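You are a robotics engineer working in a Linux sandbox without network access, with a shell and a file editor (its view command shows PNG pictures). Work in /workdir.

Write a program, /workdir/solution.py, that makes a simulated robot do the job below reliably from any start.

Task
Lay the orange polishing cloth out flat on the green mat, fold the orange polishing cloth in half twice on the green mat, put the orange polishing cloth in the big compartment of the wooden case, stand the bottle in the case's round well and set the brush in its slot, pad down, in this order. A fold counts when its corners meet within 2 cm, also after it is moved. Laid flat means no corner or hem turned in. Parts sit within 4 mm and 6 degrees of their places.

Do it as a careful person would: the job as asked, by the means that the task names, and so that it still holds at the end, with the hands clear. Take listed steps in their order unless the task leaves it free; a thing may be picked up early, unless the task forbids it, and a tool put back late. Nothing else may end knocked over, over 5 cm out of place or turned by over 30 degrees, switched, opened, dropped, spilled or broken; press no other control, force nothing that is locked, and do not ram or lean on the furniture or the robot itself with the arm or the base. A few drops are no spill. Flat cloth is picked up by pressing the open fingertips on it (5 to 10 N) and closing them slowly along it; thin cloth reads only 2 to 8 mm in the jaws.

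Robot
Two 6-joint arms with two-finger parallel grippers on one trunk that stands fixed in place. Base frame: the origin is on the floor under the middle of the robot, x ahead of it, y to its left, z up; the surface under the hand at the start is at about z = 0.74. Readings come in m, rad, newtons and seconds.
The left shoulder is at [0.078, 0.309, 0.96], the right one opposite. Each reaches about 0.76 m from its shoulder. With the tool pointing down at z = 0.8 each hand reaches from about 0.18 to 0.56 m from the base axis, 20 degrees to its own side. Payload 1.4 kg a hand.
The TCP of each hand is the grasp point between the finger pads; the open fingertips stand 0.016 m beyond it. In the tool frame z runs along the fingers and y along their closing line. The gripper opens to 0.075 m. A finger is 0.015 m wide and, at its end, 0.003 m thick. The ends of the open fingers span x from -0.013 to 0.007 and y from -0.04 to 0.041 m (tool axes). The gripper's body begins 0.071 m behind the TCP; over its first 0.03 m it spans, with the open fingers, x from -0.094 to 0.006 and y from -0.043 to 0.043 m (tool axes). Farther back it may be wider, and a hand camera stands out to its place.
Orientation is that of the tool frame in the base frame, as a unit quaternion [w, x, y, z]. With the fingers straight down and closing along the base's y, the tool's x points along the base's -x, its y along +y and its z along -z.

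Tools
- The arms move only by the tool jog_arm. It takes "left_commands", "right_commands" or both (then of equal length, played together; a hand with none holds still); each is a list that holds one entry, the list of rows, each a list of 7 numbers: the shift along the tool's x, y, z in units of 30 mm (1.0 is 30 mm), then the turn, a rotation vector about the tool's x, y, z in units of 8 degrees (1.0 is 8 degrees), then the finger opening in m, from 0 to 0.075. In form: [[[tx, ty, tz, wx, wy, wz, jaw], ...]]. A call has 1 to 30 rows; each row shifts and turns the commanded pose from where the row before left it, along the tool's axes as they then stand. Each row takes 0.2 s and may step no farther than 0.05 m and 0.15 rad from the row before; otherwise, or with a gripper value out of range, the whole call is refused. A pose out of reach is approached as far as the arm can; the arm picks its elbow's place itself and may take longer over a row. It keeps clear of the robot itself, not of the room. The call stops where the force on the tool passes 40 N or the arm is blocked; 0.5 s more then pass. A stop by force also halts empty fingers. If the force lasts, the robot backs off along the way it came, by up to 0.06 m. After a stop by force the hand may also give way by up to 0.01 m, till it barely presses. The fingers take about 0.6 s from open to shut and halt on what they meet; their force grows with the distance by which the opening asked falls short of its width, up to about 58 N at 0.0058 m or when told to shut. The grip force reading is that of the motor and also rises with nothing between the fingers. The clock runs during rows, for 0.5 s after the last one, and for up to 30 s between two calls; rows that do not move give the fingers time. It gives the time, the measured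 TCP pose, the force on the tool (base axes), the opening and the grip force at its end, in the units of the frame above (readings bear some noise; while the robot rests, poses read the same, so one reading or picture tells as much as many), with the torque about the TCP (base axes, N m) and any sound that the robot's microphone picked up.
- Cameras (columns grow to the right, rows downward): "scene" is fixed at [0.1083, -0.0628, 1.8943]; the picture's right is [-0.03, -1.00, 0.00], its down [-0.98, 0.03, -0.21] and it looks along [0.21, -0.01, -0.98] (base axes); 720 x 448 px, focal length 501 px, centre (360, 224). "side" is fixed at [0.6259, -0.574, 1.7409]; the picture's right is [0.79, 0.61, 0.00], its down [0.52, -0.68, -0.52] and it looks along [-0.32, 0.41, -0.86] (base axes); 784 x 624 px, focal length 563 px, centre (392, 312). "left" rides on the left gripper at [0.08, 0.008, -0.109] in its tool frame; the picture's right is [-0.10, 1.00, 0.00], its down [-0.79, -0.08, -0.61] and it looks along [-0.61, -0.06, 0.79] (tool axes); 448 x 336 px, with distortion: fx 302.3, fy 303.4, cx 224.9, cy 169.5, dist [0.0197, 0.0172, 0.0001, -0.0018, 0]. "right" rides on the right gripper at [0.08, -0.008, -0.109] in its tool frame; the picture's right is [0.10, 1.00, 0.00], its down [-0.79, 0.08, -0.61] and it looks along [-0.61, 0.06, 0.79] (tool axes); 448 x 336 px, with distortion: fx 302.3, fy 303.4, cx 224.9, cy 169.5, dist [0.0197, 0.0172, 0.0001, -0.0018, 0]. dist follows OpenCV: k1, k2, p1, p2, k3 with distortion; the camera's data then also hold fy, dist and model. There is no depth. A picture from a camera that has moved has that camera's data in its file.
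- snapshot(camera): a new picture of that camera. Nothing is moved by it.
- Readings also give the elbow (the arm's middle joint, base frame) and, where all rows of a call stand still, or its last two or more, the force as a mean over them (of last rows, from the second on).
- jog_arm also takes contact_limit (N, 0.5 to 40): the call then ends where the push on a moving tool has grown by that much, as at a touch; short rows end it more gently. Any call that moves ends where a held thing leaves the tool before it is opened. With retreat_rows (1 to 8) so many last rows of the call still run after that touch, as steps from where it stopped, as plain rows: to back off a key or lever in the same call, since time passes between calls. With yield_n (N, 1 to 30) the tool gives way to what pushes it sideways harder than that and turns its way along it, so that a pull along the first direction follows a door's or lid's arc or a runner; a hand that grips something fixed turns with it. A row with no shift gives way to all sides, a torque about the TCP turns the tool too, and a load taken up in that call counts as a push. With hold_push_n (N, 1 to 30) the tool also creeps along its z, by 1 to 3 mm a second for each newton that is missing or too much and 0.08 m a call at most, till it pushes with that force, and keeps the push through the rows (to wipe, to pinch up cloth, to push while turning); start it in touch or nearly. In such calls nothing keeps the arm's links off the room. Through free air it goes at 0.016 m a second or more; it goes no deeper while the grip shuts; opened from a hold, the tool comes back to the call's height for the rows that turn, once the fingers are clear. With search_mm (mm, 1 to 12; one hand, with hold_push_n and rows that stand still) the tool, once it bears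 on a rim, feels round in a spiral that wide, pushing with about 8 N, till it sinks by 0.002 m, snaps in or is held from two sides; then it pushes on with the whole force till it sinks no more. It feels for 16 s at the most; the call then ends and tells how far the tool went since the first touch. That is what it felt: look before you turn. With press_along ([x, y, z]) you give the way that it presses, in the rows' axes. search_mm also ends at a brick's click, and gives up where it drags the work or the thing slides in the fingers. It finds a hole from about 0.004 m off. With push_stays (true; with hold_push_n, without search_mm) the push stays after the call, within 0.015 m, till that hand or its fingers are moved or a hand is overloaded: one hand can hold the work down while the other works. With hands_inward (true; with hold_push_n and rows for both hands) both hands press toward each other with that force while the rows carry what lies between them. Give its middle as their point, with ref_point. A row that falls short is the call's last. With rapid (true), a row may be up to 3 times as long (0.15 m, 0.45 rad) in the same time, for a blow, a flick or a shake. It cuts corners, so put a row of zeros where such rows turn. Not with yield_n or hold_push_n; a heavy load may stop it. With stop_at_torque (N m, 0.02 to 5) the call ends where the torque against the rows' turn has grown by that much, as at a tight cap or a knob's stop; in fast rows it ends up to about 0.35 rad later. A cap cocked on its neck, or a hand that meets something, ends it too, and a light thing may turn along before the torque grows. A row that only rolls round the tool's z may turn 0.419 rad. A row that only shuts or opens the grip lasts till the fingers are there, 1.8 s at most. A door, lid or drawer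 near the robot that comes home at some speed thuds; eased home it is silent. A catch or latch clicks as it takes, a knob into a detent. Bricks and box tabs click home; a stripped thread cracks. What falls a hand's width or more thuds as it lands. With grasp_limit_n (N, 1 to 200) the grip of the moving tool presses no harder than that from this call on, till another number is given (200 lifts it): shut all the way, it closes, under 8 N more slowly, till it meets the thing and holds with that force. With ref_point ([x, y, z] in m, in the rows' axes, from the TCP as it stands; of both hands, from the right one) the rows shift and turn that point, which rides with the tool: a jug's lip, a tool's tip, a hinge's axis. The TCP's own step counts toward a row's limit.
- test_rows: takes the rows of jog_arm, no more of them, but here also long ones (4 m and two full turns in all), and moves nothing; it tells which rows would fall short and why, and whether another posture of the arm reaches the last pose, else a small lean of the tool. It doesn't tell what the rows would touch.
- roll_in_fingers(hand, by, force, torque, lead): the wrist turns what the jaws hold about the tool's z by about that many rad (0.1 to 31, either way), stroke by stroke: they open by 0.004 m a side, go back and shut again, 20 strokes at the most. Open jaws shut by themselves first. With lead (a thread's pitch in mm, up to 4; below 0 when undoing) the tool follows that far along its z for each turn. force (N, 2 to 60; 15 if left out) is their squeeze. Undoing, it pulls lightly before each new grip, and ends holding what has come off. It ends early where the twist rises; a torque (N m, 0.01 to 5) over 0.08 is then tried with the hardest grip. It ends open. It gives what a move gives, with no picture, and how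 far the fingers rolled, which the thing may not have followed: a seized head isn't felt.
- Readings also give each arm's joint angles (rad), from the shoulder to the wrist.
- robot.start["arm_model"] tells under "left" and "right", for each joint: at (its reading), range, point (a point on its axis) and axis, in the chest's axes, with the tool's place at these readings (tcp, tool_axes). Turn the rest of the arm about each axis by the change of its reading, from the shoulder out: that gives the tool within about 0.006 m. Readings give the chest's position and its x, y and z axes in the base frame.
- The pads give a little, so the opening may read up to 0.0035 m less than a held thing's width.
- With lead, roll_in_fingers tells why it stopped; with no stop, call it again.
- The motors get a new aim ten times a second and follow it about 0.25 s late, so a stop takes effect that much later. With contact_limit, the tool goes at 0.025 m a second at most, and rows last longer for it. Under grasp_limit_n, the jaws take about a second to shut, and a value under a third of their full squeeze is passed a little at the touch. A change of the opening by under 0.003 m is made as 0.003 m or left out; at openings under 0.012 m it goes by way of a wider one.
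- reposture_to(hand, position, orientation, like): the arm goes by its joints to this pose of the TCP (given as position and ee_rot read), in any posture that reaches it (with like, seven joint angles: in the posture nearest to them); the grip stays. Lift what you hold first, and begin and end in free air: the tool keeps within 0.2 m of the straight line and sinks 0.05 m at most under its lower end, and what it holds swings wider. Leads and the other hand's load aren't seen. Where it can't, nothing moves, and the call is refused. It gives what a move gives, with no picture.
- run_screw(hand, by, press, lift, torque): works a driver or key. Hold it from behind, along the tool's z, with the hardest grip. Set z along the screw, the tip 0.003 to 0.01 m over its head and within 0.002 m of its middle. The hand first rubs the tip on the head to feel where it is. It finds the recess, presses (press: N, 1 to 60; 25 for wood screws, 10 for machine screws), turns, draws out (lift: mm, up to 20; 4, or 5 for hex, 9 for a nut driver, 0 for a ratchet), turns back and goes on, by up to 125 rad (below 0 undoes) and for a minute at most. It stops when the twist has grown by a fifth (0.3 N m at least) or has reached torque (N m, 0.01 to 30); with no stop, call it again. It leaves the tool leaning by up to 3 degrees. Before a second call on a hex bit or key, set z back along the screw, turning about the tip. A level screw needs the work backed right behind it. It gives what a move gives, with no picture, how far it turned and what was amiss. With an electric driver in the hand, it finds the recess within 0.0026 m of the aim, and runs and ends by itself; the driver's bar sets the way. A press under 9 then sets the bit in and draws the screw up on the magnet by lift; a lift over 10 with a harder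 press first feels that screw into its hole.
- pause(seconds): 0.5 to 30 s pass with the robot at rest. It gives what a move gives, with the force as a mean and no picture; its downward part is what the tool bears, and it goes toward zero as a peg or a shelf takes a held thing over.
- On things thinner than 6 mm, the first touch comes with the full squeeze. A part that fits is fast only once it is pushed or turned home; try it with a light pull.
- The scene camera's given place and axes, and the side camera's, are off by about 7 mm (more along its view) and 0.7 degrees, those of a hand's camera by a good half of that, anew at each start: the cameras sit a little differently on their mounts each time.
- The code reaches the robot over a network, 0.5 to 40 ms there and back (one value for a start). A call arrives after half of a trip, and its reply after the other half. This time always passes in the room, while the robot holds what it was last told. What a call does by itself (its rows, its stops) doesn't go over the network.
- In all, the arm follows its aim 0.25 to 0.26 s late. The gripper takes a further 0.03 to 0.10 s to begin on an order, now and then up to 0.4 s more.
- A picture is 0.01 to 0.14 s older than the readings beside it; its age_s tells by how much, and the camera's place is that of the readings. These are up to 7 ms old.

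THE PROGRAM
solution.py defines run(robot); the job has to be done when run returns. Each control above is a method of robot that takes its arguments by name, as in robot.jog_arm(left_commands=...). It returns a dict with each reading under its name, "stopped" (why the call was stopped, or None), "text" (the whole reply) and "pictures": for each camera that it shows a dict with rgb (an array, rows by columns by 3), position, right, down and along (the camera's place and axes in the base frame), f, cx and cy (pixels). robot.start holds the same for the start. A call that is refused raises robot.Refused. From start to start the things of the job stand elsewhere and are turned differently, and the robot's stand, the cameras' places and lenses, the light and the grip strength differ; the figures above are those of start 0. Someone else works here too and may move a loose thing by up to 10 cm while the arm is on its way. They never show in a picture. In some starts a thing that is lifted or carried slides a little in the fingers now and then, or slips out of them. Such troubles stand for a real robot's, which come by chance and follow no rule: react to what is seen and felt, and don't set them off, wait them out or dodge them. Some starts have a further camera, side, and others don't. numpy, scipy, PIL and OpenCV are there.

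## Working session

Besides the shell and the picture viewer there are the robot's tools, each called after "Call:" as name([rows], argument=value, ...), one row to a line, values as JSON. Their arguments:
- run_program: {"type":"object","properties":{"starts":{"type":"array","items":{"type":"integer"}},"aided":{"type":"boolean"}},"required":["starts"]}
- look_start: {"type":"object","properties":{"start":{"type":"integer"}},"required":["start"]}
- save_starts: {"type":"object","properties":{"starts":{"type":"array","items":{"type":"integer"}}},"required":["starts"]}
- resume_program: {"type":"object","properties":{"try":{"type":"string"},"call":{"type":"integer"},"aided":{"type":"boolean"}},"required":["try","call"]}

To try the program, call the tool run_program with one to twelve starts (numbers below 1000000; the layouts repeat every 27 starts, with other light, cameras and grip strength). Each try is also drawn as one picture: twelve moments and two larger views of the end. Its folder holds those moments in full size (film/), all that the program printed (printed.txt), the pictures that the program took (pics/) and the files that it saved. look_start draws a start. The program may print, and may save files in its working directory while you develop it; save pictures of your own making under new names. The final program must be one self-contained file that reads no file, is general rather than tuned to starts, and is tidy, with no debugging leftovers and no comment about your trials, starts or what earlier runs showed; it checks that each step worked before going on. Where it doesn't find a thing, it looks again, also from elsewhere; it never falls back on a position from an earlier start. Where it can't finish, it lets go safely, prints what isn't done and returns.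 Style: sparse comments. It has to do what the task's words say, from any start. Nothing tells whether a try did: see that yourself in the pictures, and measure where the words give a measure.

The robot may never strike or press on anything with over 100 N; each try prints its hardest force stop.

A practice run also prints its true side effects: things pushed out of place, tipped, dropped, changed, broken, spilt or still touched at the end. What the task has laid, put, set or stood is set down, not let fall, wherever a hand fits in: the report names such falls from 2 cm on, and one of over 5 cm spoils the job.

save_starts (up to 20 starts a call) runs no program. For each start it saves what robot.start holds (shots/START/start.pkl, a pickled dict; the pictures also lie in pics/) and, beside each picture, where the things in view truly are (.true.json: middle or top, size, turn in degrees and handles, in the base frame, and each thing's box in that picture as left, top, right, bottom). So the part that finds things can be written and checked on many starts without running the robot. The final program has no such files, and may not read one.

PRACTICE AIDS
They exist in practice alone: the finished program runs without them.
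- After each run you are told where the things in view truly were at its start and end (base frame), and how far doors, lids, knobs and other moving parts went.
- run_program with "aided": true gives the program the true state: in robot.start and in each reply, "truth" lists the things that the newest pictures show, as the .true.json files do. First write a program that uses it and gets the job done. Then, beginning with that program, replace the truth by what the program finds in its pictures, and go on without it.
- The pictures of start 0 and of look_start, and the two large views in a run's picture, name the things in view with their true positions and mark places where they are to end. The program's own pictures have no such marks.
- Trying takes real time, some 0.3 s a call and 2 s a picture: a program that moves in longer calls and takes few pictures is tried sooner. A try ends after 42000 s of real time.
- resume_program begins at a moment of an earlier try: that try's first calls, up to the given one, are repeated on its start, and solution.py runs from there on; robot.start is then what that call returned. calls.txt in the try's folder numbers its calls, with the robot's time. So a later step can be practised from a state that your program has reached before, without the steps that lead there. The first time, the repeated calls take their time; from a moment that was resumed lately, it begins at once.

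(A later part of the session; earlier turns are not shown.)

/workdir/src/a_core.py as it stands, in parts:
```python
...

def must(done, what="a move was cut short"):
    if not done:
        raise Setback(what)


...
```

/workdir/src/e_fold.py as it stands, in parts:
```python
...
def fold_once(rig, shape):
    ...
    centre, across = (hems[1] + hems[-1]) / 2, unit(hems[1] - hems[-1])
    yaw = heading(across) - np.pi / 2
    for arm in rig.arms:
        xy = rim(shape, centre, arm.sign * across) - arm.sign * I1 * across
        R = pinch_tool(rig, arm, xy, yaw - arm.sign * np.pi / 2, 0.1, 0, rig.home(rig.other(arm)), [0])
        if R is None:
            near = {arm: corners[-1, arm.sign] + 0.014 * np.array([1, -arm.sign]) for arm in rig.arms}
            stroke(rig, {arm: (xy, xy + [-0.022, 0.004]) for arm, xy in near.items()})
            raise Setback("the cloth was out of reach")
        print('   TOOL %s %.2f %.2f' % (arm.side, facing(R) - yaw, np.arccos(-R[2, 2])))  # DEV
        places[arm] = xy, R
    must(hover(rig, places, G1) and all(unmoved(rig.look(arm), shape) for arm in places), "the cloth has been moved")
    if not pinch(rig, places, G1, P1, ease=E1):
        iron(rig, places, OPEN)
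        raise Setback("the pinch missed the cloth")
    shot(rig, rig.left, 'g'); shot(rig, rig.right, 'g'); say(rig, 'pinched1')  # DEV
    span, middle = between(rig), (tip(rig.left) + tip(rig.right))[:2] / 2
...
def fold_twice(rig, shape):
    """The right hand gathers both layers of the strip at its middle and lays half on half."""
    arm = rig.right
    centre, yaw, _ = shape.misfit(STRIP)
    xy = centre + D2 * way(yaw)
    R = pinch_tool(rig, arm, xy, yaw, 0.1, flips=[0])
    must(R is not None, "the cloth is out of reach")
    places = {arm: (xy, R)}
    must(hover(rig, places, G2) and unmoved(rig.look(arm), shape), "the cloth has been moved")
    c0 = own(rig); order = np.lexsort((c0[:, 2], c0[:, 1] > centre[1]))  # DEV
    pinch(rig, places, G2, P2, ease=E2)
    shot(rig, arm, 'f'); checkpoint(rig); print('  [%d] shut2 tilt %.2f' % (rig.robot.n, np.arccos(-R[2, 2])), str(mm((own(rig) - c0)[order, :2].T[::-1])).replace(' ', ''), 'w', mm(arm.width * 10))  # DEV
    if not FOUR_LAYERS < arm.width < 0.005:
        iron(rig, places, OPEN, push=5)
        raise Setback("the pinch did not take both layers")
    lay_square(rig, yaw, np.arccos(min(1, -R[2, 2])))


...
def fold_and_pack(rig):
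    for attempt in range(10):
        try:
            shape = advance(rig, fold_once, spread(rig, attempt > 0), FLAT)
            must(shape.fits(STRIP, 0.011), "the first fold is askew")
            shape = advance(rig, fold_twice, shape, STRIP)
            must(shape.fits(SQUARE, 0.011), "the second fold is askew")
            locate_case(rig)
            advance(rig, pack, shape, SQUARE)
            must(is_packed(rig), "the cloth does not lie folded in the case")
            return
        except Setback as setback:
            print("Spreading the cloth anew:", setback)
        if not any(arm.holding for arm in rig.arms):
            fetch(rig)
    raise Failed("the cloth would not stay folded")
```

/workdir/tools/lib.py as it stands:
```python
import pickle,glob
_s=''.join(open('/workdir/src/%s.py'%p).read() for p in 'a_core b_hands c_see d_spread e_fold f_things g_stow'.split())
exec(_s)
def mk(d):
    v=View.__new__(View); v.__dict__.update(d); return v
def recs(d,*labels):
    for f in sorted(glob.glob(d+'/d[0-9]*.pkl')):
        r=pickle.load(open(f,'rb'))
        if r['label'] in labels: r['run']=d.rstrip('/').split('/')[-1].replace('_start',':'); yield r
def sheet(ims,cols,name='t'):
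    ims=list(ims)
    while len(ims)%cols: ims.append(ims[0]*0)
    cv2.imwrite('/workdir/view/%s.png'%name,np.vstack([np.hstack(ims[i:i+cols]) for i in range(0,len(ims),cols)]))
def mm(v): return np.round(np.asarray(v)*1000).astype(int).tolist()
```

```bash
cd /workdir; python3 tools/story.py '165_*' | sed 's/the pinch did not take both layers/NB/g; s/the second fold is askew/2X/g; s/the first fold is askew/1X/g; s/the cloth was out of reach/OOR/g; s/a move was cut short/CUT/g' | cut -c1-420
```

```text
165_start27 a.26@53 t27 ly177 a1.03@110 m5 m4 
  F1@127,199s w25/22 >25/22 once@141(fit7 gap5) [114,260] P2w102@152 !stopped 154 row 3 (right hand): the force on the tool passed its limit at 40 N (the reading ['fold_twice','iron','send'] [-0.7,-0.2,-0.9] [-0.3,-0.9,1.2] [0.2728,0.3992,0.979] [0.4284,-0.1174,0.7593] {NB} twice@161(fit50 gap221) [115,226] {2X}
  a.40@170 t23 ly204 a1.02@225 m4 m3 
  F1@242,376s w22/19 >22/19 once@256(fit9 gap24) [126,265] P2w22@267 twice@280(fit10 gap32) [142,132] wedge19@292 {the left hand did not get under all layers} pack@299(fit13 gap35) BAY 36/37 45 [134,97] [80,270] {the cloth does not lie folded in the case}
  a.28@310 t23 !337 right hand out of reac !338 right hand out of reac ly186 a1.01@376 m3 m4 !stopped 390 row 3 (left ha 
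  F1@394,634s w22/19 >22/19 once@410(fit7 gap33) [262,135] P2w28@421 twice@434(fit19 gap57) [146,139] {2X}
  a.28@446 t21 !stopped 464 row 3 (left ha ly123 a.42@507 t26 ly183 a1.03@565 m4 m4 
  F1@582,958s w22/22 >22/22 once@596(fit15 gap8) [120,262] {1X}
  a.46@608 t18 !stopped 625 row 3 (left ha ly173 a.50@660 !stopped 671 row 5 (right h {the right hand lost its hold} a.54@678 Not put away: the cloth, the bottle and the brush (dev limit).
165_start28 a.26@53 t30 ly110 !99 left hand out of reach, a.38@108 t24 ly202 a1.02@165 m3 m4 
  F1@182,312s w20/20 >20/20 once@196(fit5 gap27) [258,130] P2w23@207 twice@219(fit10 gap45) [140,141] wedge17@231 {the left hand did not get under all layers} pack@238(fit11 gap45) wedge17@243 {the left hand did not get under all layers} pack@250(fit12 gap47) BAY 47/47 40 [147,85] [83,270] {the cloth does not lie folded in the case}
  a.29@261 t22 ly144 a.38@312 t26 !stopped 340 row 3 (left ha ly192 a1.02@387 m4 m3 
  F1@404,697s w20/20 >20/20 once@418(fit5 gap5) [258,129] P2w22@429 twice@441(fit9 gap21) [141,127] wedge16@453 {the left hand did not get under all layers} pack@460(fit10 gap23) wedge16@465 {the left hand did not get under all layers} pack@472(fit10 gap23) wedge17@477 {the left hand did not get under all layers} pack@484(fit11 gap23) BAY 23/24 46 [147,96] [80,270] {the cloth does not lie folded in the case}
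  a.28@495 t23 ly51 !539 left hand out of reach a.28@548 t19 notool t19 !580 left hand out of reach t27 ly103 Not put away: the cloth, the bottle and the brush (dev limit).
165_start30 a.25@53 t21 ly151 !107 left hand out of reach a.52@116 t32 ly203 a1.03@173 m6 m4 
  F1@190,309s w23/23 >23/23 once@204(fit11 gap13) [260,115] {1X}
  a.46@216 t19 notool t20 notool t20 !249 left hand out of reach t24 notool t28 ly173 a.87@344 rl ly188 a.82@373 rl ly176 a.90@402 t24 notool t25 ly119 !454 left hand out of reach a.40@463 t18 notool t18 notool t18 notool a.32@505 t28 notool t29 notool t29 notool a.45@537 t28 ly179 a1.01@604 m9 m6 m7 FLIP a.87@635 rl Not put away: the cloth, the bottle and the brush (dev limit).
165_start31 a.26@53 t27 ly197 a.99@111 rl ly194 a1.00@140 rl ly186 a1.03@169 FLIP a.90@186 m22 m27 m20 t27 notool t27 notool t28 ly179 a1.00@269 m5 m4 
  F1@286,486s w22/18 >22/18 once@300(fit4 gap21) [257,128] P2w22@311 twice@324(fit17 gap50) [144,133] {2X}
  a.26@336 t23 t21 !399 right hand out of reac !400 right hand out of reac !401 right hand out of reac !402 left hand out of reach !402 right hand out of reac !403 left hand out of reach !403 right hand out of reac !stopped 403 row 1 (left hand): the arm was blocked (arm near the other arm); the commanded  ['carry','move','send'] [0.8,-0.1,0.0] [-0.3,0.0,-0.3] [0.4082,-0.1388,0.7814] [0.5498,-0.218,0.7751] !404 left 
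  F1@593,964s w22/22 >22/22 once@607(fit5 gap5) [259,126] !stopped 615 row 10 (right  P2w22@619 twice@633(fit12 gap36) [144,131] {2X}
  a.28@645 t23 Not put away: the cloth, the bottle and the brush (dev limit).
165_start32 a.22@53 t24 notool !stopped 86 row 4 (left han {the left hand lost its hold} a.54@92 t21 ly108 a.30@146 t21 ly192 a1.02@203 m10 m7 m9 FLIP a.82@234 rl ly180 a1.04@263 m4 m3 !271 left hand out of reach !271 right hand out of reac {the cloth has been moved} once@278(fit67 gap254) [258,258] !279 left hand out of reach !279 right hand out of reac !280 left hand out of reach !280 right hand out of reac !283 le
  a1.04@314 m3 m4 !322 left hand out of reach !322 right hand out of reac !323 left hand out of reach !323 right hand out of reac {the cloth has been moved} !325 left hand out of reach once@331(fit68 gap253) [258,257] !332 left hand out of reach !332 right hand out of reac !333 left hand out of reach !333 right hand out of reac !336 left hand out of reach !336 right hand out of reac !337 left hand out of reach !338 l
  a1.04@366 m4 m4 !374 left hand out of reach !374 right hand out of reac !375 left hand out of reach !375 right hand out of reac !378 left hand out of reach !378 right hand out of reac !379 left hand out of reach !379 right hand out of reac !stopped 379 row 1 (left hand): the arm was blocked (arm near the other arm); the commanded  ['pinch','move','send'] [0.8,0.0,0.3] [0.2,0.4,0.4] [0.4619,0.1242,0.8316] [0.4545,-0
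  a1.04@427 m4 m4 !435 left hand out of reach !435 right hand out of reac {the cloth has been moved} once@442(fit67 gap254) [257,257] !443 left hand out of reach !443 right hand out of reac !444 left hand out of reach !444 right hand out of reac {the cloth has been moved} once@451(fit67 gap254) [257,257] !452 left hand out of reach !452 right hand out of reac {the cloth has been moved} once@459(fit67 gap254) [257,257
  a1.04@468 m3 m3 !476 left hand out of reach !476 right hand out of reac !477 left hand out of reach !477 right hand out of reac {the cloth has been moved} once@484(fit67 gap253) [257,257] !485 left hand out of reach !485 right hand out of reac !486 left hand out of reach !486 right hand out of reac !489 left hand out of reach !489 right hand out of reac !490 left hand out of reach !490 right hand out of reac !stopp
  a1.04@519 m3 m4 !527 left hand out of reach !527 right hand out of reac !528 left hand out of reach !528 right hand out of reac {the cloth has been moved} !530 right hand out of reac !531 left hand out of reach !532 left hand out of reach once@537(fit67 gap253) [257,257] !538 left hand out of reach !538 right hand out of reac !539 left hand out of reach !539 right hand out of reac !542 left hand out of reach !542 r
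  a1.04@572 m3 m3 !580 left hand out of reach !580 right hand out of reac !581 left hand out of reach !581 right hand out of reac !584 left hand out of reach !584 right hand out of reac !585 left hand out of reach !585 right hand out of reac !stopped 585 row 1 (left hand): the arm was blocked (arm near the other arm); the commanded  ['pinch','move','send'] [0.5,-0.2,-0.1] [-0.1,0.7,0.4] [0.4657,0.12,0.8298] [0.4574,-
  a1.05@625 m3 m3 !633 left hand out of reach !633 right hand out of reac {the cloth has been moved} once@640(fit67 gap253) [257,257] !641 left hand out of reach !641 right hand out of reac {the cloth has been moved} !643 left hand out of reach once@649(fit67 gap253) [257,257] !650 left hand out of reach !650 right hand out of reac !651 left hand out of reach !651 right hand out of reac {the cloth has been moved} !65
  a1.05@668 m3 m4 !676 left hand out of reach !676 right hand out of reac {the cloth has been moved} !678 left hand out of reach once@684(fit67 gap255) [259,257] !685 left hand out of reach !685 right hand out of reac {the cloth has been moved} once@692(fit68 gap255) [259,257] !693 left hand out of reach !693 right hand out of reac !694 left hand out of reach !694 right hand out of reac !697 left hand out of reach !6
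  a1.05@719 m4 m4 !727 left hand out of reach !727 right hand out of reac !728 left hand out of reach !728 right hand out of reac !stopped 728 row 1 (left hand): the arm was blocked (arm near the other arm); the commanded  ['hover','swing','send'] [-0.9,0.2,-0.2] [-0.7,0.1,-0.9] [0.4627,0.1224,0.8364] [0.4592,-0.0959,0.8388] {the cloth has been moved} once@735(fit68 gap255) [259,258] !736 left hand out of reach !736 
  Not put away: the cloth, the bottle and the brush (the cloth would not stay folded).
165_start33 a.30@53 t20 t24 t25 ly72 a.35@150 t31 ly204 a1.01@207 m18 m11 m15 FLIP a.89@238 rl ly183 a1.03@267 m10 m9 m10 FLIP a.67@298 rl ly165 a.91@327 m18 m27 m23 rl ly157 a.60@366 t19 ly187 a.95@424 rl ly187 a1.03@453 m5 m5 !stopped 461 row 16 (left hand): the arm was blocked (arm near the other arm); the commanded ['hover','swing','send'] [1.8,-0.9,0.2] [0.7,0.6,-1.0] [0.4749,0.0706,0.8534] [0.4607,-0.2098,0.844
  a1.03@493 m5 m5 !501 left hand out of reach !501 right hand out of reac !stopped 502 row 1 (left hand): the arm was blocked (arm near the other arm); the commanded  ['hover','swing','send'] [0.5,0.0,-0.9] [-0.6,0.5,0.4] [0.4633,0.0276,0.8348] [0.4608,-0.1841,0.8315] {the cloth has been moved} once@509(fit67 gap251) [256,260] !stopped 510 row 16 (left hand): the arm was blocked (arm near the other arm); the commande
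  a1.03@534 m5 m5 !stopped 542 row 16 (left hand): the arm was blocked (arm near the other arm); the commanded ['hover','swing','send'] [1.2,-0.4,0.0] [1.3,0.4,-0.3] [0.4748,0.0678,0.8484] [0.46,-0.2087,0.8423] {the cloth has been moved} once@549(fit67 gap252) [256,260] !stopped 550 row 16 (left hand): the arm was blocked (arm near the other arm); the commanded ['hover','swing','send'] [1.8,0.6,0.3] [0.3,-0.1,-0.2] [
  a1.03@574 m5 m5 !stopped 582 row 16 (left hand): the arm was blocked (arm near the other arm); the commanded ['hover','swing','send'] [1.7,-0.6,-0.1] [0.5,0.5,-0.7] [0.4741,0.0684,0.8505] [0.4594,-0.208,0.8436] {the cloth has been moved} once@589(fit67 gap252) [257,258] !stopped 590 row 16 (left hand): the arm was blocked (arm near the other arm); the commanded ['hover','swing','send'] [1.9,0.4,-0.1] [1.0,1.5,-1.2]
  a1.04@614 m5 m5 !stopped 622 row 16 (left hand): the arm was blocked (arm near the other arm); the commanded ['hover','swing','send'] [1.7,-0.3,-1.3] [0.9,0.5,-0.3] [0.4738,0.0668,0.848] [0.4607,-0.204,0.8415] {the cloth has been moved} once@629(fit67 gap252) [256,259] !stopped 630 row 16 (left hand): the arm was blocked (arm near the other arm); the commanded ['hover','swing','send'] [1.5,-1.5,0.8] [1.6,0.0,0.3] [
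  a1.04@654 m5 m4 !stopped 662 row 16 (left hand): the arm was blocked (arm near the other arm); the commanded ['hover','swing','send'] [1.2,-0.3,-0.6] [0.7,0.4,0.5] [0.4695,0.0548,0.842] [0.4619,-0.1988,0.8383] {the cloth has been moved} once@669(fit67 gap252) [256,259] !stopped 670 row 16 (left hand): the arm was blocked (arm near the other arm); the commanded ['hover','swing','send'] [1.4,-0.9,0.1] [0.1,1.0,0.3] [
  a1.04@694 m4 m4 !stopped 702 row 16 (left hand): the arm was blocked (arm near the other arm); the commanded ['hover','swing','send'] [1.4,-0.2,-0.4] [0.9,0.4,-0.6] [0.471,0.0537,0.8421] [0.4623,-0.1966,0.8379] {the cloth has been moved} once@709(fit66 gap253) [256,259] !stopped 710 row 16 (left hand): the arm was blocked (arm near the other arm); the commanded ['hover','swing','send'] [1.2,-1.2,-0.2] [1.1,0.6,-0.7
  a1.04@734 m4 Not put away: the cloth, the bottle and the brush (dev limit).
165_start34 a.38@53 t25 ly185 a1.03@110 m4 m4 
  F1@127,209s w22/19 >19/19 once@141(fit5 gap4) [128,260] P2w26@152 twice@164(fit11 gap39) [142,131] {2X}
  a.27@176 t20 !197 left hand out of reach ly160 !220 left hand out of reach a.75@229 rl ly192 a1.04@258 m3 m3 
  F1@275,477s w22/22 >22/22 once@289(fit8 gap8) [260,117] P2w26@300 twice@312(fit12 gap32) [134,134] {2X}
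  a.25@324 t23 !369 right hand out of reac !370 right hand out of reac ly207 a1.01@394 m3 m3 
  F1@411,725s w22/22 >22/22 once@425(fit9 gap37) [137,267] P2w22@436 twice@448(fit13 gap36) [131,140] {2X}
  a.26@460 t23 ly110 !504 left hand out of reach a.48@513 t28 !stopped 532 row 3 (left ha ly38 !576 left hand out of reach a.34@585 t26 notool t25 Not put away: the cloth, the bottle and the brush (dev limit).
165_start35 a.36@53 t27 !109 left hand out of reach ly142 a.38@125 t15 a.23@146 t17 !183 left hand out of reach ly33 a.25@199 t25 !238 left hand out of reach ly37 a.28@254 t26 !293 left hand out of reach ly126 a.52@309 t31 !348 left hand out of reach ly100 a.41@364 t20 !403 left hand out of reach ly205 a1.00@423 m7 m5 !431 left hand out of reach !431 right hand out of reac !stopped 431 row 16 (right hand): the arm wa
  a1.01@465 m5 m5 !473 left hand out of reach !473 right hand out of reac !474 left hand out of reach !474 right hand out of reac !stopped 474 row 1 (left hand): the arm was blocked (forearm on the other arm); the commande ['hover','swing','send'] [0.4,0.2,0.1] [0.4,-0.4,-0.5] [0.4097,0.0797,0.8371] [0.4108,-0.1409,0.8324] {the cloth has been moved} once@481(fit67 gap251) [252,257] !482 left hand out of reach !482 ri
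  a1.01@507 m5 m5 !515 left hand out of reach !515 right hand out of reac !516 left hand out of reach !516 right hand out of reac !stopped 516 row 1 (left hand): the arm was blocked (forearm on the other arm); the commande ['hover','swing','send'] [0.2,0.5,-0.1] [-0.2,0.1,-0.3] [0.4088,0.0811,0.8385] [0.4119,-0.1419,0.832] {the cloth has been moved} once@523(fit66 gap252) [252,258] !524 left hand out of reach !524 ri
  a1.01@549 m5 m5 !557 left hand out of reach !557 right hand out of reac !558 left hand out of reach !558 right hand out of reac !stopped 558 row 1 (left hand): the arm was blocked (forearm on the other arm); the commande ['hover','swing','send'] [-0.2,-0.9,-0.2] [0.5,0.0,0.5] [0.408,0.0797,0.8374] [0.411,-0.1404,0.8325] {the cloth has been moved} once@565(fit66 gap252) [253,257] !566 left hand out of reach !566 rig
  a1.01@592 m5 m5 m4 !607 left hand out of reach !607 right hand out of reac !608 left hand out of reach !608 right hand out of reac !stopped 608 row 1 (left hand): the arm was blocked (forearm on the other arm); the commande ['hover','swing','send'] [0.3,-0.2,0.2] [-0.3,-0.6,0.0] [0.4108,0.0812,0.8389] [0.4082,-0.14,0.8318] {the cloth has been moved} once@615(fit66 gap251) [254,256] !616 left hand out of reach !616 
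  a1.01@641 m5 m4 !649 left hand out of reach !649 right hand out of reac !650 left hand out of reach !650 right hand out of reac !stopped 650 row 1 (left hand): the arm was blocked (forearm on the other arm); the commande ['hover','swing','send'] [0.4,-0.2,0.6] [0.2,0.2,-0.6] [0.4112,0.0831,0.8386] [0.4102,-0.1391,0.832] {the cloth has been moved} once@657(fit67 gap253) [253,257] !658 left hand out of reach !658 rig
  a1.02@684 m4 m4 !692 left hand out of reach !692 right hand out of reac !693 left hand out of reach !693 right hand out of reac !stopped 693 row 1 (left hand): the arm was blocked (forearm on the other arm); the commande ['hover','swing','send'] [0.8,0.3,1.2] [0.3,-0.1,0.0] [0.4099,0.0819,0.8391] [0.4098,-0.1393,0.8317] {the cloth has been moved} once@700(fit66 gap253) [254,257] !701 left hand out of reach !701 rig
  Not put away: the cloth, the bottle and the brush (dev limit).
165_start36 a.30@53 t21 ly116 a.34@107 t24 ly122 a.51@160 t22 ly123 a.35@213 t22 ly38 a.25@266 t22 ly123 a.42@319 t30 ly82 !365 left hand out of reach a.36@374 t24 t20 notool t22 ly174 a.91@482 rl ly194 a.99@511 rl ly195 a1.00@540 FLIP a.82@557 t28 notool t28 Not put away: the cloth, the bottle and the brush (dev limit).
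165_start43 a.35@53 t26 ly185 a1.00@110 m10 m6 m7 FLIP a.82@141 rl ly197 a1.04@170 m3 m4 !178 left hand out of reach !178 right hand out of reac !179 left hand out of reach !179 right hand out of reac !182 left hand out of reach !183 left hand out of reach !184 left hand out of reach !185 left hand out of reach !186 left hand out of reach !187 left hand out of reach !188 left hand out of reach {the pinch missed the c
  a1.05@240 m4 m4 !248 left hand out of reach !248 right hand out of reac !249 left hand out of reach !249 right hand out of reac {the cloth has been moved} once@256(fit69 gap256) [258,258] !257 left hand out of reach !257 right hand out of reac !258 left hand out of reach !258 right hand out of reac !261 left hand out of reach !261 right hand out of reac !262 left hand out of reach !262 right hand out of reac !stopp
  a1.04@301 m4 m4 !309 left hand out of reach !309 right hand out of reac !310 left hand out of reach !310 right hand out of reac !313 left hand out of reach !313 right hand out of reac !314 left hand out of reach !314 right hand out of reac !stopped 314 row 1 (left hand): the arm was blocked (forearm on the other arm); the commande ['pinch','move','send'] [-0.2,-1.4,0.1] [0.8,0.0,0.6] [0.41,0.0344,0.8329] [0.4053,-0
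  a1.04@370 m4 m4 !378 left hand out of reach !378 right hand out of reac !379 left hand out of reach !379 right hand out of reac !382 left hand out of reach !383 left hand out of reach !384 left hand out of reach !385 left hand out of reach !386 left hand out of reach !387 left hand out of reach !388 left hand out of reach {the pinch missed the cloth} !390 right hand out of reac once@395(fit69 gap256) [258,258] !396
  a1.04@440 m4 m4 !448 left hand out of reach !448 right hand out of reac !449 left hand out of reach !449 right hand out of reac !452 left hand out of reach !453 left hand out of reach !454 left hand out of reach !455 left hand out of reach !456 left hand out of reach !stopped 457 row 2 (left hand): the arm was blocked (arm near the other arm); the commanded  ['iron','move','send'] [-0.9,0.1,-0.5] [-1.0,-0.4,-0.2] [
  a1.04@510 m4 m4 !518 left hand out of reach !518 right hand out of reac !519 left hand out of reach !519 right hand out of reac {the cloth has been moved} once@526(fit69 gap255) [258,258] !527 left hand out of reach !527 right hand out of reac !528 left hand out of reach !528 right hand out of reac !531 left hand out of reach !532 left hand out of reach !533 left hand out of reach !534 left hand out of reach !535 l
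  a1.04@571 m4 m4 !579 left hand out of reach !579 right hand out of reac !580 left hand out of reach !580 right hand out of reac !583 left hand out of reach !584 left hand out of reach !585 left hand out of reach !586 left hand out of reach !587 left hand out of reach !588 left hand out of reach !589 left hand out of reach {the pinch missed the cloth} !591 right hand out of reac once@596(fit70 gap255) [258,258] !597
  a1.04@641 m4 m4 !649 left hand out of reach !649 right hand out of reac !650 left hand out of reach !650 right hand out of reac !653 left hand out of reach !654 left hand out of reach !655 left hand out of reach !656 left hand out of reach !657 left hand out of reach !658 left hand out of reach !659 left hand out of reach {the pinch missed the cloth} !661 right hand out of reac once@666(fit70 gap255) [258,258] !667
  a1.04@711 m4 m4 !719 left hand out of reach !719 right hand out of reac !720 left hand out of reach !720 right hand out of reac !723 left hand out of reach !724 left hand out of reach !725 left hand out of reach !726 left hand out of reach !727 left hand out of reach !728 left hand out of reach !729 left hand out of reach {the pinch missed the cloth} !731 right hand out of reac once@736(fit70 gap256) [258,258] !737
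  a1.04@781 m4 m4 !789 left hand out of reach !789 right hand out of reac !790 left hand out of reach !790 right hand out of reac !793 left hand out of reach !793 right hand out of reac !794 left hand out of reach !795 left hand out of reach !796 left hand out of reach !797 left hand out of reach !798 left hand out of reach !799 left hand out of reach {the pinch missed the cloth} !801 right hand out of reac once@806(
  Not put away: the cloth, the bottle and the brush (the cloth would not stay folded).
165_start47 a.22@53 t28 ly207 a1.02@111 m4 m3 !119 left hand out of reach !119 right hand out of reac !stopped 119 row 15 (left hand): the arm was blocked (arm near the other arm); the commanded ['hover','swing','send'] [0.8,-1.0,0.0] [0.2,0.0,-0.2] [0.4154,0.1562,0.8496] [0.4184,-0.1446,0.8493] {the cloth has been moved} once@126(fit71 gap251) [258,258] !127 left hand out of reach !127 right hand out of reac !stoppe
  a1.03@151 m3 m3 !159 left hand out of reach !159 right hand out of reac !stopped 159 row 15 (left hand): the arm was blocked (arm near the other arm); the commanded ['hover','swing','send'] [1.2,-0.6,-0.8] [0.6,0.3,-0.2] [0.4177,0.1574,0.8502] [0.4191,-0.1451,0.8493] {the cloth has been moved} once@166(fit71 gap252) [257,258] !167 left hand out of reach !167 right hand out of reac !stopped 167 row 16 (left hand): t
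  a1.03@191 m3 m3 !199 left hand out of reach !199 right hand out of reac !stopped 199 row 15 (left hand): the arm was blocked (arm near the other arm); the commanded ['hover','swing','send'] [0.9,0.0,-0.4] [1.0,-0.1,-0.1] [0.4169,0.1583,0.8504] [0.4188,-0.1454,0.8492] {the cloth has been moved} once@206(fit69 gap252) [256,259] !207 left hand out of reach !207 right hand out of reac !stopped 207 row 16 (left hand): t
  a1.03@231 m3 m4 !239 left hand out of reach !239 right hand out of reac !stopped 239 row 15 (left hand): the arm was blocked (arm near the other arm); the commanded ['hover','swing','send'] [0.5,0.0,0.2] [1.1,0.3,0.2] [0.4184,0.156,0.8489] [0.4176,-0.1421,0.8483] {the cloth has been moved} once@246(fit70 gap252) [257,259] !247 left hand out of reach !247 right hand out of reac !stopped 247 row 15 (left hand): the a
  a1.03@271 m4 m4 !279 left hand out of reach !279 right hand out of reac !stopped 279 row 15 (left hand): the arm was blocked (arm near the other arm); the commanded ['hover','swing','send'] [-0.3,0.4,-0.1] [0.2,1.4,-0.1] [0.4194,0.1606,0.8521] [0.4194,-0.1471,0.8507] {the cloth has been moved} once@286(fit69 gap252) [257,259] !287 left hand out of reach !287 right hand out of reac !stopped 287 row 15 (left hand): t
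  a1.03@311 m4 m3 !319 left hand out of reach !319 right hand out of reac !stopped 319 row 15 (left hand): the arm was blocked (arm near the other arm); the commanded ['hover','swing','send'] [0.7,-0.2,-0.3] [0.4,0.8,0.8] [0.4174,0.154,0.8482] [0.4182,-0.139,0.8471] {the cloth has been moved} once@326(fit69 gap253) [257,259] !327 left hand out of reach !327 right hand out of reac !stopped 327 row 15 (left hand): the 
  a1.03@351 m3 m4 !359 left hand out of reach !359 right hand out of reac !stopped 359 row 15 (left hand): the arm was blocked (arm near the other arm); the commanded ['hover','swing','send'] [1.0,-0.1,-0.5] [0.4,0.1,0.2] [0.4181,0.1548,0.8492] [0.4179,-0.1409,0.8485] {the cloth has been moved} once@366(fit69 gap252) [257,259] !367 left hand out of reach !367 right hand out of reac !stopped 367 row 16 (left hand): th
  a1.03@391 m4 m3 !399 left hand out of reach !399 right hand out of reac !stopped 399 row 15 (left hand): the arm was blocked (arm near the other arm); the commanded ['hover','swing','send'] [0.9,0.0,-0.6] [0.0,-0.1,0.1] [0.4172,0.1534,0.848] [0.4217,-0.1387,0.8476] {the cloth has been moved} once@406(fit69 gap252) [257,259] !407 left hand out of reach !407 right hand out of reac !stopped 407 row 16 (left hand): the
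  a1.03@431 m3 m3 !439 left hand out of reach !439 right hand out of reac !stopped 439 row 15 (left hand): the arm was blocked (arm near the other arm); the commanded ['hover','swing','send'] [0.3,-1.0,-0.5] [0.3,0.7,0.2] [0.4183,0.1573,0.8506] [0.4187,-0.1429,0.8489] {the cloth has been moved} once@446(fit69 gap253) [257,259] !447 left hand out of reach !447 right hand out of reac !stopped 447 row 15 (left hand): th
  a1.03@471 m3 m3 !479 left hand out of reach !479 right hand out of reac !stopped 479 row 15 (left hand): the arm was blocked (arm near the other arm); the commanded ['hover','swing','send'] [0.3,0.4,-0.2] [1.7,1.1,-0.8] [0.4168,0.1542,0.8492] [0.4197,-0.1409,0.8471] {the cloth has been moved} once@486(fit69 gap253) [256,259] !487 left hand out of reach !487 right hand out of reac !stopped 487 row 15 (left hand): th
  Not put away: the cloth, the bottle and the brush (the cloth would not stay folded).
165_start48 a.25@53 t25 ly202 a1.03@110 m3 m4 
  F1@127,196s w25/22 >25/22 once@141(fit11 gap15) [120,264] P2w22@152 twice@164(fit20 gap31) [128,129] {2X}
  a.23@176 t21 notool t21 !214 left hand out of reach ly199 a.83@250 rl ly195 !274 right hand out of reac !275 right hand out of reac !276 right hand out of reac !277 right hand out of reac !278 right hand out of reac {CUT} a.84@292 rl ly193 a1.03@321 m3 m4 
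  F1@338,552s w19/19 >19/19 once@352(fit11 gap34) [124,260] {1X}
  a.49@364 t10 a.22@382 t12 a.25@400 t18 notool t18 notool t18 notool a.31@432 t14 a.21@450 t14 a.20@468 t16 a.33@486 t13 a.18@504 t25 ly22 !548 left hand out of reach a.32@557 t27 ly116 !603 left hand out of reach a.40@612 t19 notool t18 Not put away: the cloth, the bottle and the brush (dev limit).
```

```bash
cd /workdir && for s in 28 31 34 48; do echo == $s; grep -E "pinched1|hang1|fold_once|shut2|hang2|down2|fold_twice" runs/165_start$s/log.txt | sed -E 's/ open [0-9.]+//; s/ [0-9]+s\]/]/; s/ w \[.*//' | tail -14; done
```

```text
== 28
[182] pinched1 top 41 [[73,152,3],[-112,161,1],[-126,-89,1],[70,-92,13]]
[185] hang1 top 170 [[-228,152,45],[-228,156,44],[-223,-97,54],[-214,-79,50]]
[196] fold_once [69, 5, 69] top 16 [[-122,154,1],[-129,162,1],[-142,-89,2],[-116,-97,1]]
  [207] shut2 tilt 0.00 [[17,31,-18,-34],[-1,-1,-1,-3]] w 23
[210] hang2 top 169 [[-236,-48,27],[-235,-58,43],[-229,-72,54],[-237,-39,29]]
[212] down2 top 49 [[-33,2,2],[-11,5,1],[8,11,1],[-37,7,1]]
[219] fold_twice [96, 116, 10] top 27 [[-33,2,2],[-11,5,1],[8,11,1],[-37,6,1]]
[404] pinched1 top 42 [[81,160,1],[75,-95,2],[-112,-90,1],[-105,162,1]]
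[407] hang1 top 170 [[-227,158,41],[-225,-95,42],[-245,-95,42],[-227,155,50]]
[418] fold_once [68, 5, 70] top 12 [[-124,164,2],[-131,-94,1],[-133,-92,1],[-127,159,1]]
  [429] shut2 tilt 0.00 [[18,26,-28,-18],[3,5,4,2]] w 22
[432] hang2 top 168 [[-236,-54,23],[-222,-49,21],[-217,-64,42],[-232,-40,43]]
[434] down2 top 49 [[-36,-4,5],[-35,-2,1],[-16,8,1],[-27,11,3]]
[441] fold_twice [96, 114, 9] top 29 [[-35,-3,5],[-35,-2,1],[-16,8,1],[-27,12,3]]
== 31
[286] pinched1 top 39 [[77,158,1],[71,-81,1],[-131,-81,1],[-110,159,1]]
[289] hang1 top 170 [[-235,159,44],[-232,-77,43],[-232,-83,28],[-236,160,42]]
[300] fold_once [65, 4, 69] top 13 [[-105,166,2],[-107,-74,3],[-127,-82,3],[-110,162,3]]
  [311] shut2 tilt 0.00 [[8,27,-29,-28],[14,13,-4,-2]] w 22
[314] hang2 top 167 [[-237,-64,45],[-214,-16,28],[-217,-53,43],[-237,-65,46]]
[317] down2 top 48 [[-15,6,1],[-64,3,1],[-18,13,1],[-15,6,2]]
[324] fold_twice [100, 116, 17] top 19 [[-15,6,2],[-64,3,1],[-18,13,1],[-14,7,3]]
[593] pinched1 top 42 [[-109,-98,1],[-117,157,1],[74,163,1],[76,-92,1]]
[596] hang1 top 171 [[-229,-96,45],[-229,156,46],[-228,162,43],[-230,-93,42]]
[607] fold_once [67, 5, 70] top 13 [[-108,-95,1],[-110,159,1],[-106,163,1],[-106,-93,1]]
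  [619] shut2 tilt 0.00 [[30,29,-31,-14],[0,1,9,1]] w 22
[622] hang2 top 169 [[-221,-49,41],[-235,-52,46],[-240,-47,10],[-232,-58,42]]
[625] down2 top 46 [[-23,11,1],[-19,6,1],[-49,-13,1],[-21,10,1]]
[633] fold_twice [100, 111, 12] top 22 [[-23,11,1],[-20,6,1],[-49,-13,1],[-21,10,1]]
== 34
[275] pinched1 top 26 [[-111,161,6],[-110,-95,2],[75,-92,7],[78,160,3]]
[278] hang1 top 155 [[-246,158,46],[-232,-97,43],[-213,-93,46],[-233,156,43]]
[289] fold_once [74, 8, 71] top 16 [[-122,162,8],[-131,-95,3],[-123,-96,1],[-125,159,1]]
  [300] shut2 tilt 0.00 [[32,31,-19,-32],[1,2,3,5]] w 26
[303] hang2 top 169 [[-252,-51,43],[-204,-41,41],[-229,-51,41],[-242,-30,23]]
[305] down2 top 50 [[-25,7,9],[-23,16,1],[-22,14,3],[-56,9,1]]
[312] fold_twice [104, 125, 12] top 22 [[-15,13,7],[-18,17,1],[-16,16,3],[-47,11,1]]
[411] pinched1 top 33 [[69,166,7],[-131,157,1],[-112,-97,1],[69,-86,8]]
[414] hang1 top 157 [[-218,156,47],[-232,147,22],[-241,-103,47],[-214,-83,49]]
[425] fold_once [74, 9, 72] top 21 [[-110,167,1],[-145,154,1],[-129,-103,1],[-127,-89,1]]
  [436] shut2 tilt 0.00 [[38,14,-21,-25],[-10,2,-3,1]] w 22
[439] hang2 top 170 [[-229,-37,25],[-237,-66,40],[-229,-58,40],[-227,-39,24]]
[441] down2 top 49 [[-41,3,1],[-5,0,2],[-13,8,1],[-40,3,1]]
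[448] fold_twice [94, 127, 13] top 33 [[-41,3,1],[-5,0,1],[-13,8,1],[-40,3,1]]
== 48
[127] pinched1 top 30 [[-109,166,8],[-109,-90,1],[78,-93,3],[75,158,1]]
[130] hang1 top 156 [[-239,169,44],[-238,-88,45],[-233,-91,48],[-236,155,44]]
[141] fold_once [80, 11, 70] top 22 [[-125,169,7],[-128,-87,7],[-115,-95,1],[-122,156,1]]
  [152] shut2 tilt 0.25 [[21,27,-19,-45],[-1,3,-2,-11]] w 22
[155] hang2 top 169 [[-262,-137,49],[-218,-126,42],[-222,-118,24],[-244,-113,23]]
[157] down2 top 49 [[-18,-68,12],[-30,-58,1],[-47,-65,1],[-49,-66,1]]
[164] fold_twice [138, 70, 20] top 30 [[-18,-68,11],[-30,-58,1],[-47,-65,1],[-49,-66,1]]
[338] pinched1 top 42 [[80,-92,1],[-107,-95,2],[-126,159,1],[75,161,1]]
[341] hang1 top 172 [[-222,-87,44],[-244,-86,46],[-230,165,37],[-212,148,47]]
[352] fold_once [88, 11, 74] top 29 [[-125,-86,3],[-128,-93,4],[-137,165,1],[-103,168,1]]
```

```bash
cd /workdir && cat tools/fp.py; S=0.6 python3 tools/fp.py c2 4 400 $(ls runs | grep ^165_)
```

```text
import sys; sys.path.insert(0,'/workdir/tools')
from lib import *
import os
# fp.py labels cols W run:lo:hi ... : hand pictures and plan views with the true corners
labs,cols,W=sys.argv[1].split(','),int(sys.argv[2]),int(sys.argv[3]); Hh=W*3//4; ims=[]
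C=[(255,0,0),(255,255,255),(0,0,0),(255,0,255)]
for a in sys.argv[4:]:
    d,*rg=a.split(':'); lo,hi=map(int,rg) if rg else (0,9999)
    for dd in sorted(glob.glob('/workdir/runs/%s'%d)):
      for r in recs(dd,*labs):
        if not lo<=r['n']<=hi: continue
        vs=[mk(v) for v in r['views']]
        if vs[0].rgb.shape[0]==336:
            im=cv2.resize(vs[0].rgb,(W,Hh),interpolation=cv2.INTER_AREA if W<448 else cv2.INTER_CUBIC); P=vs[0].project(r['own'])*W/448
        else:
            c=np.array(r['truth']['orange polishing cloth']['centre']); v=min(vs,key=lambda v:norm(c-v.pos)/v.K[0,0])
            k=W/(float(os.environ.get('S',0.3))*v.K[0,0]/norm(c-v.pos)); u=v.project(c[None])[0]
            M=np.array([[k,0,W/2-k*u[0]],[0,k,Hh/2-k*u[1]]]); im=cv2.warpAffine(v.rgb,M,(W,Hh),flags=cv2.INTER_CUBIC); P=v.project(r['own'])@M[:,:2].T+M[:,2]
        im=im[...,::-1].copy()
        for p,c in zip(P,C): cv2.circle(im,tuple(int(x) for x in np.clip(p,-999,999)),2,c,-1)
        cv2.putText(im,'%s %d'%(r['run'],r['n']),(3,12),0,0.4,(255,255,255),1); ims.append(im)
      while len(ims)%int(os.environ.get('G',cols)): ims.append(ims[0]*0)
sheet(ims,cols)
```

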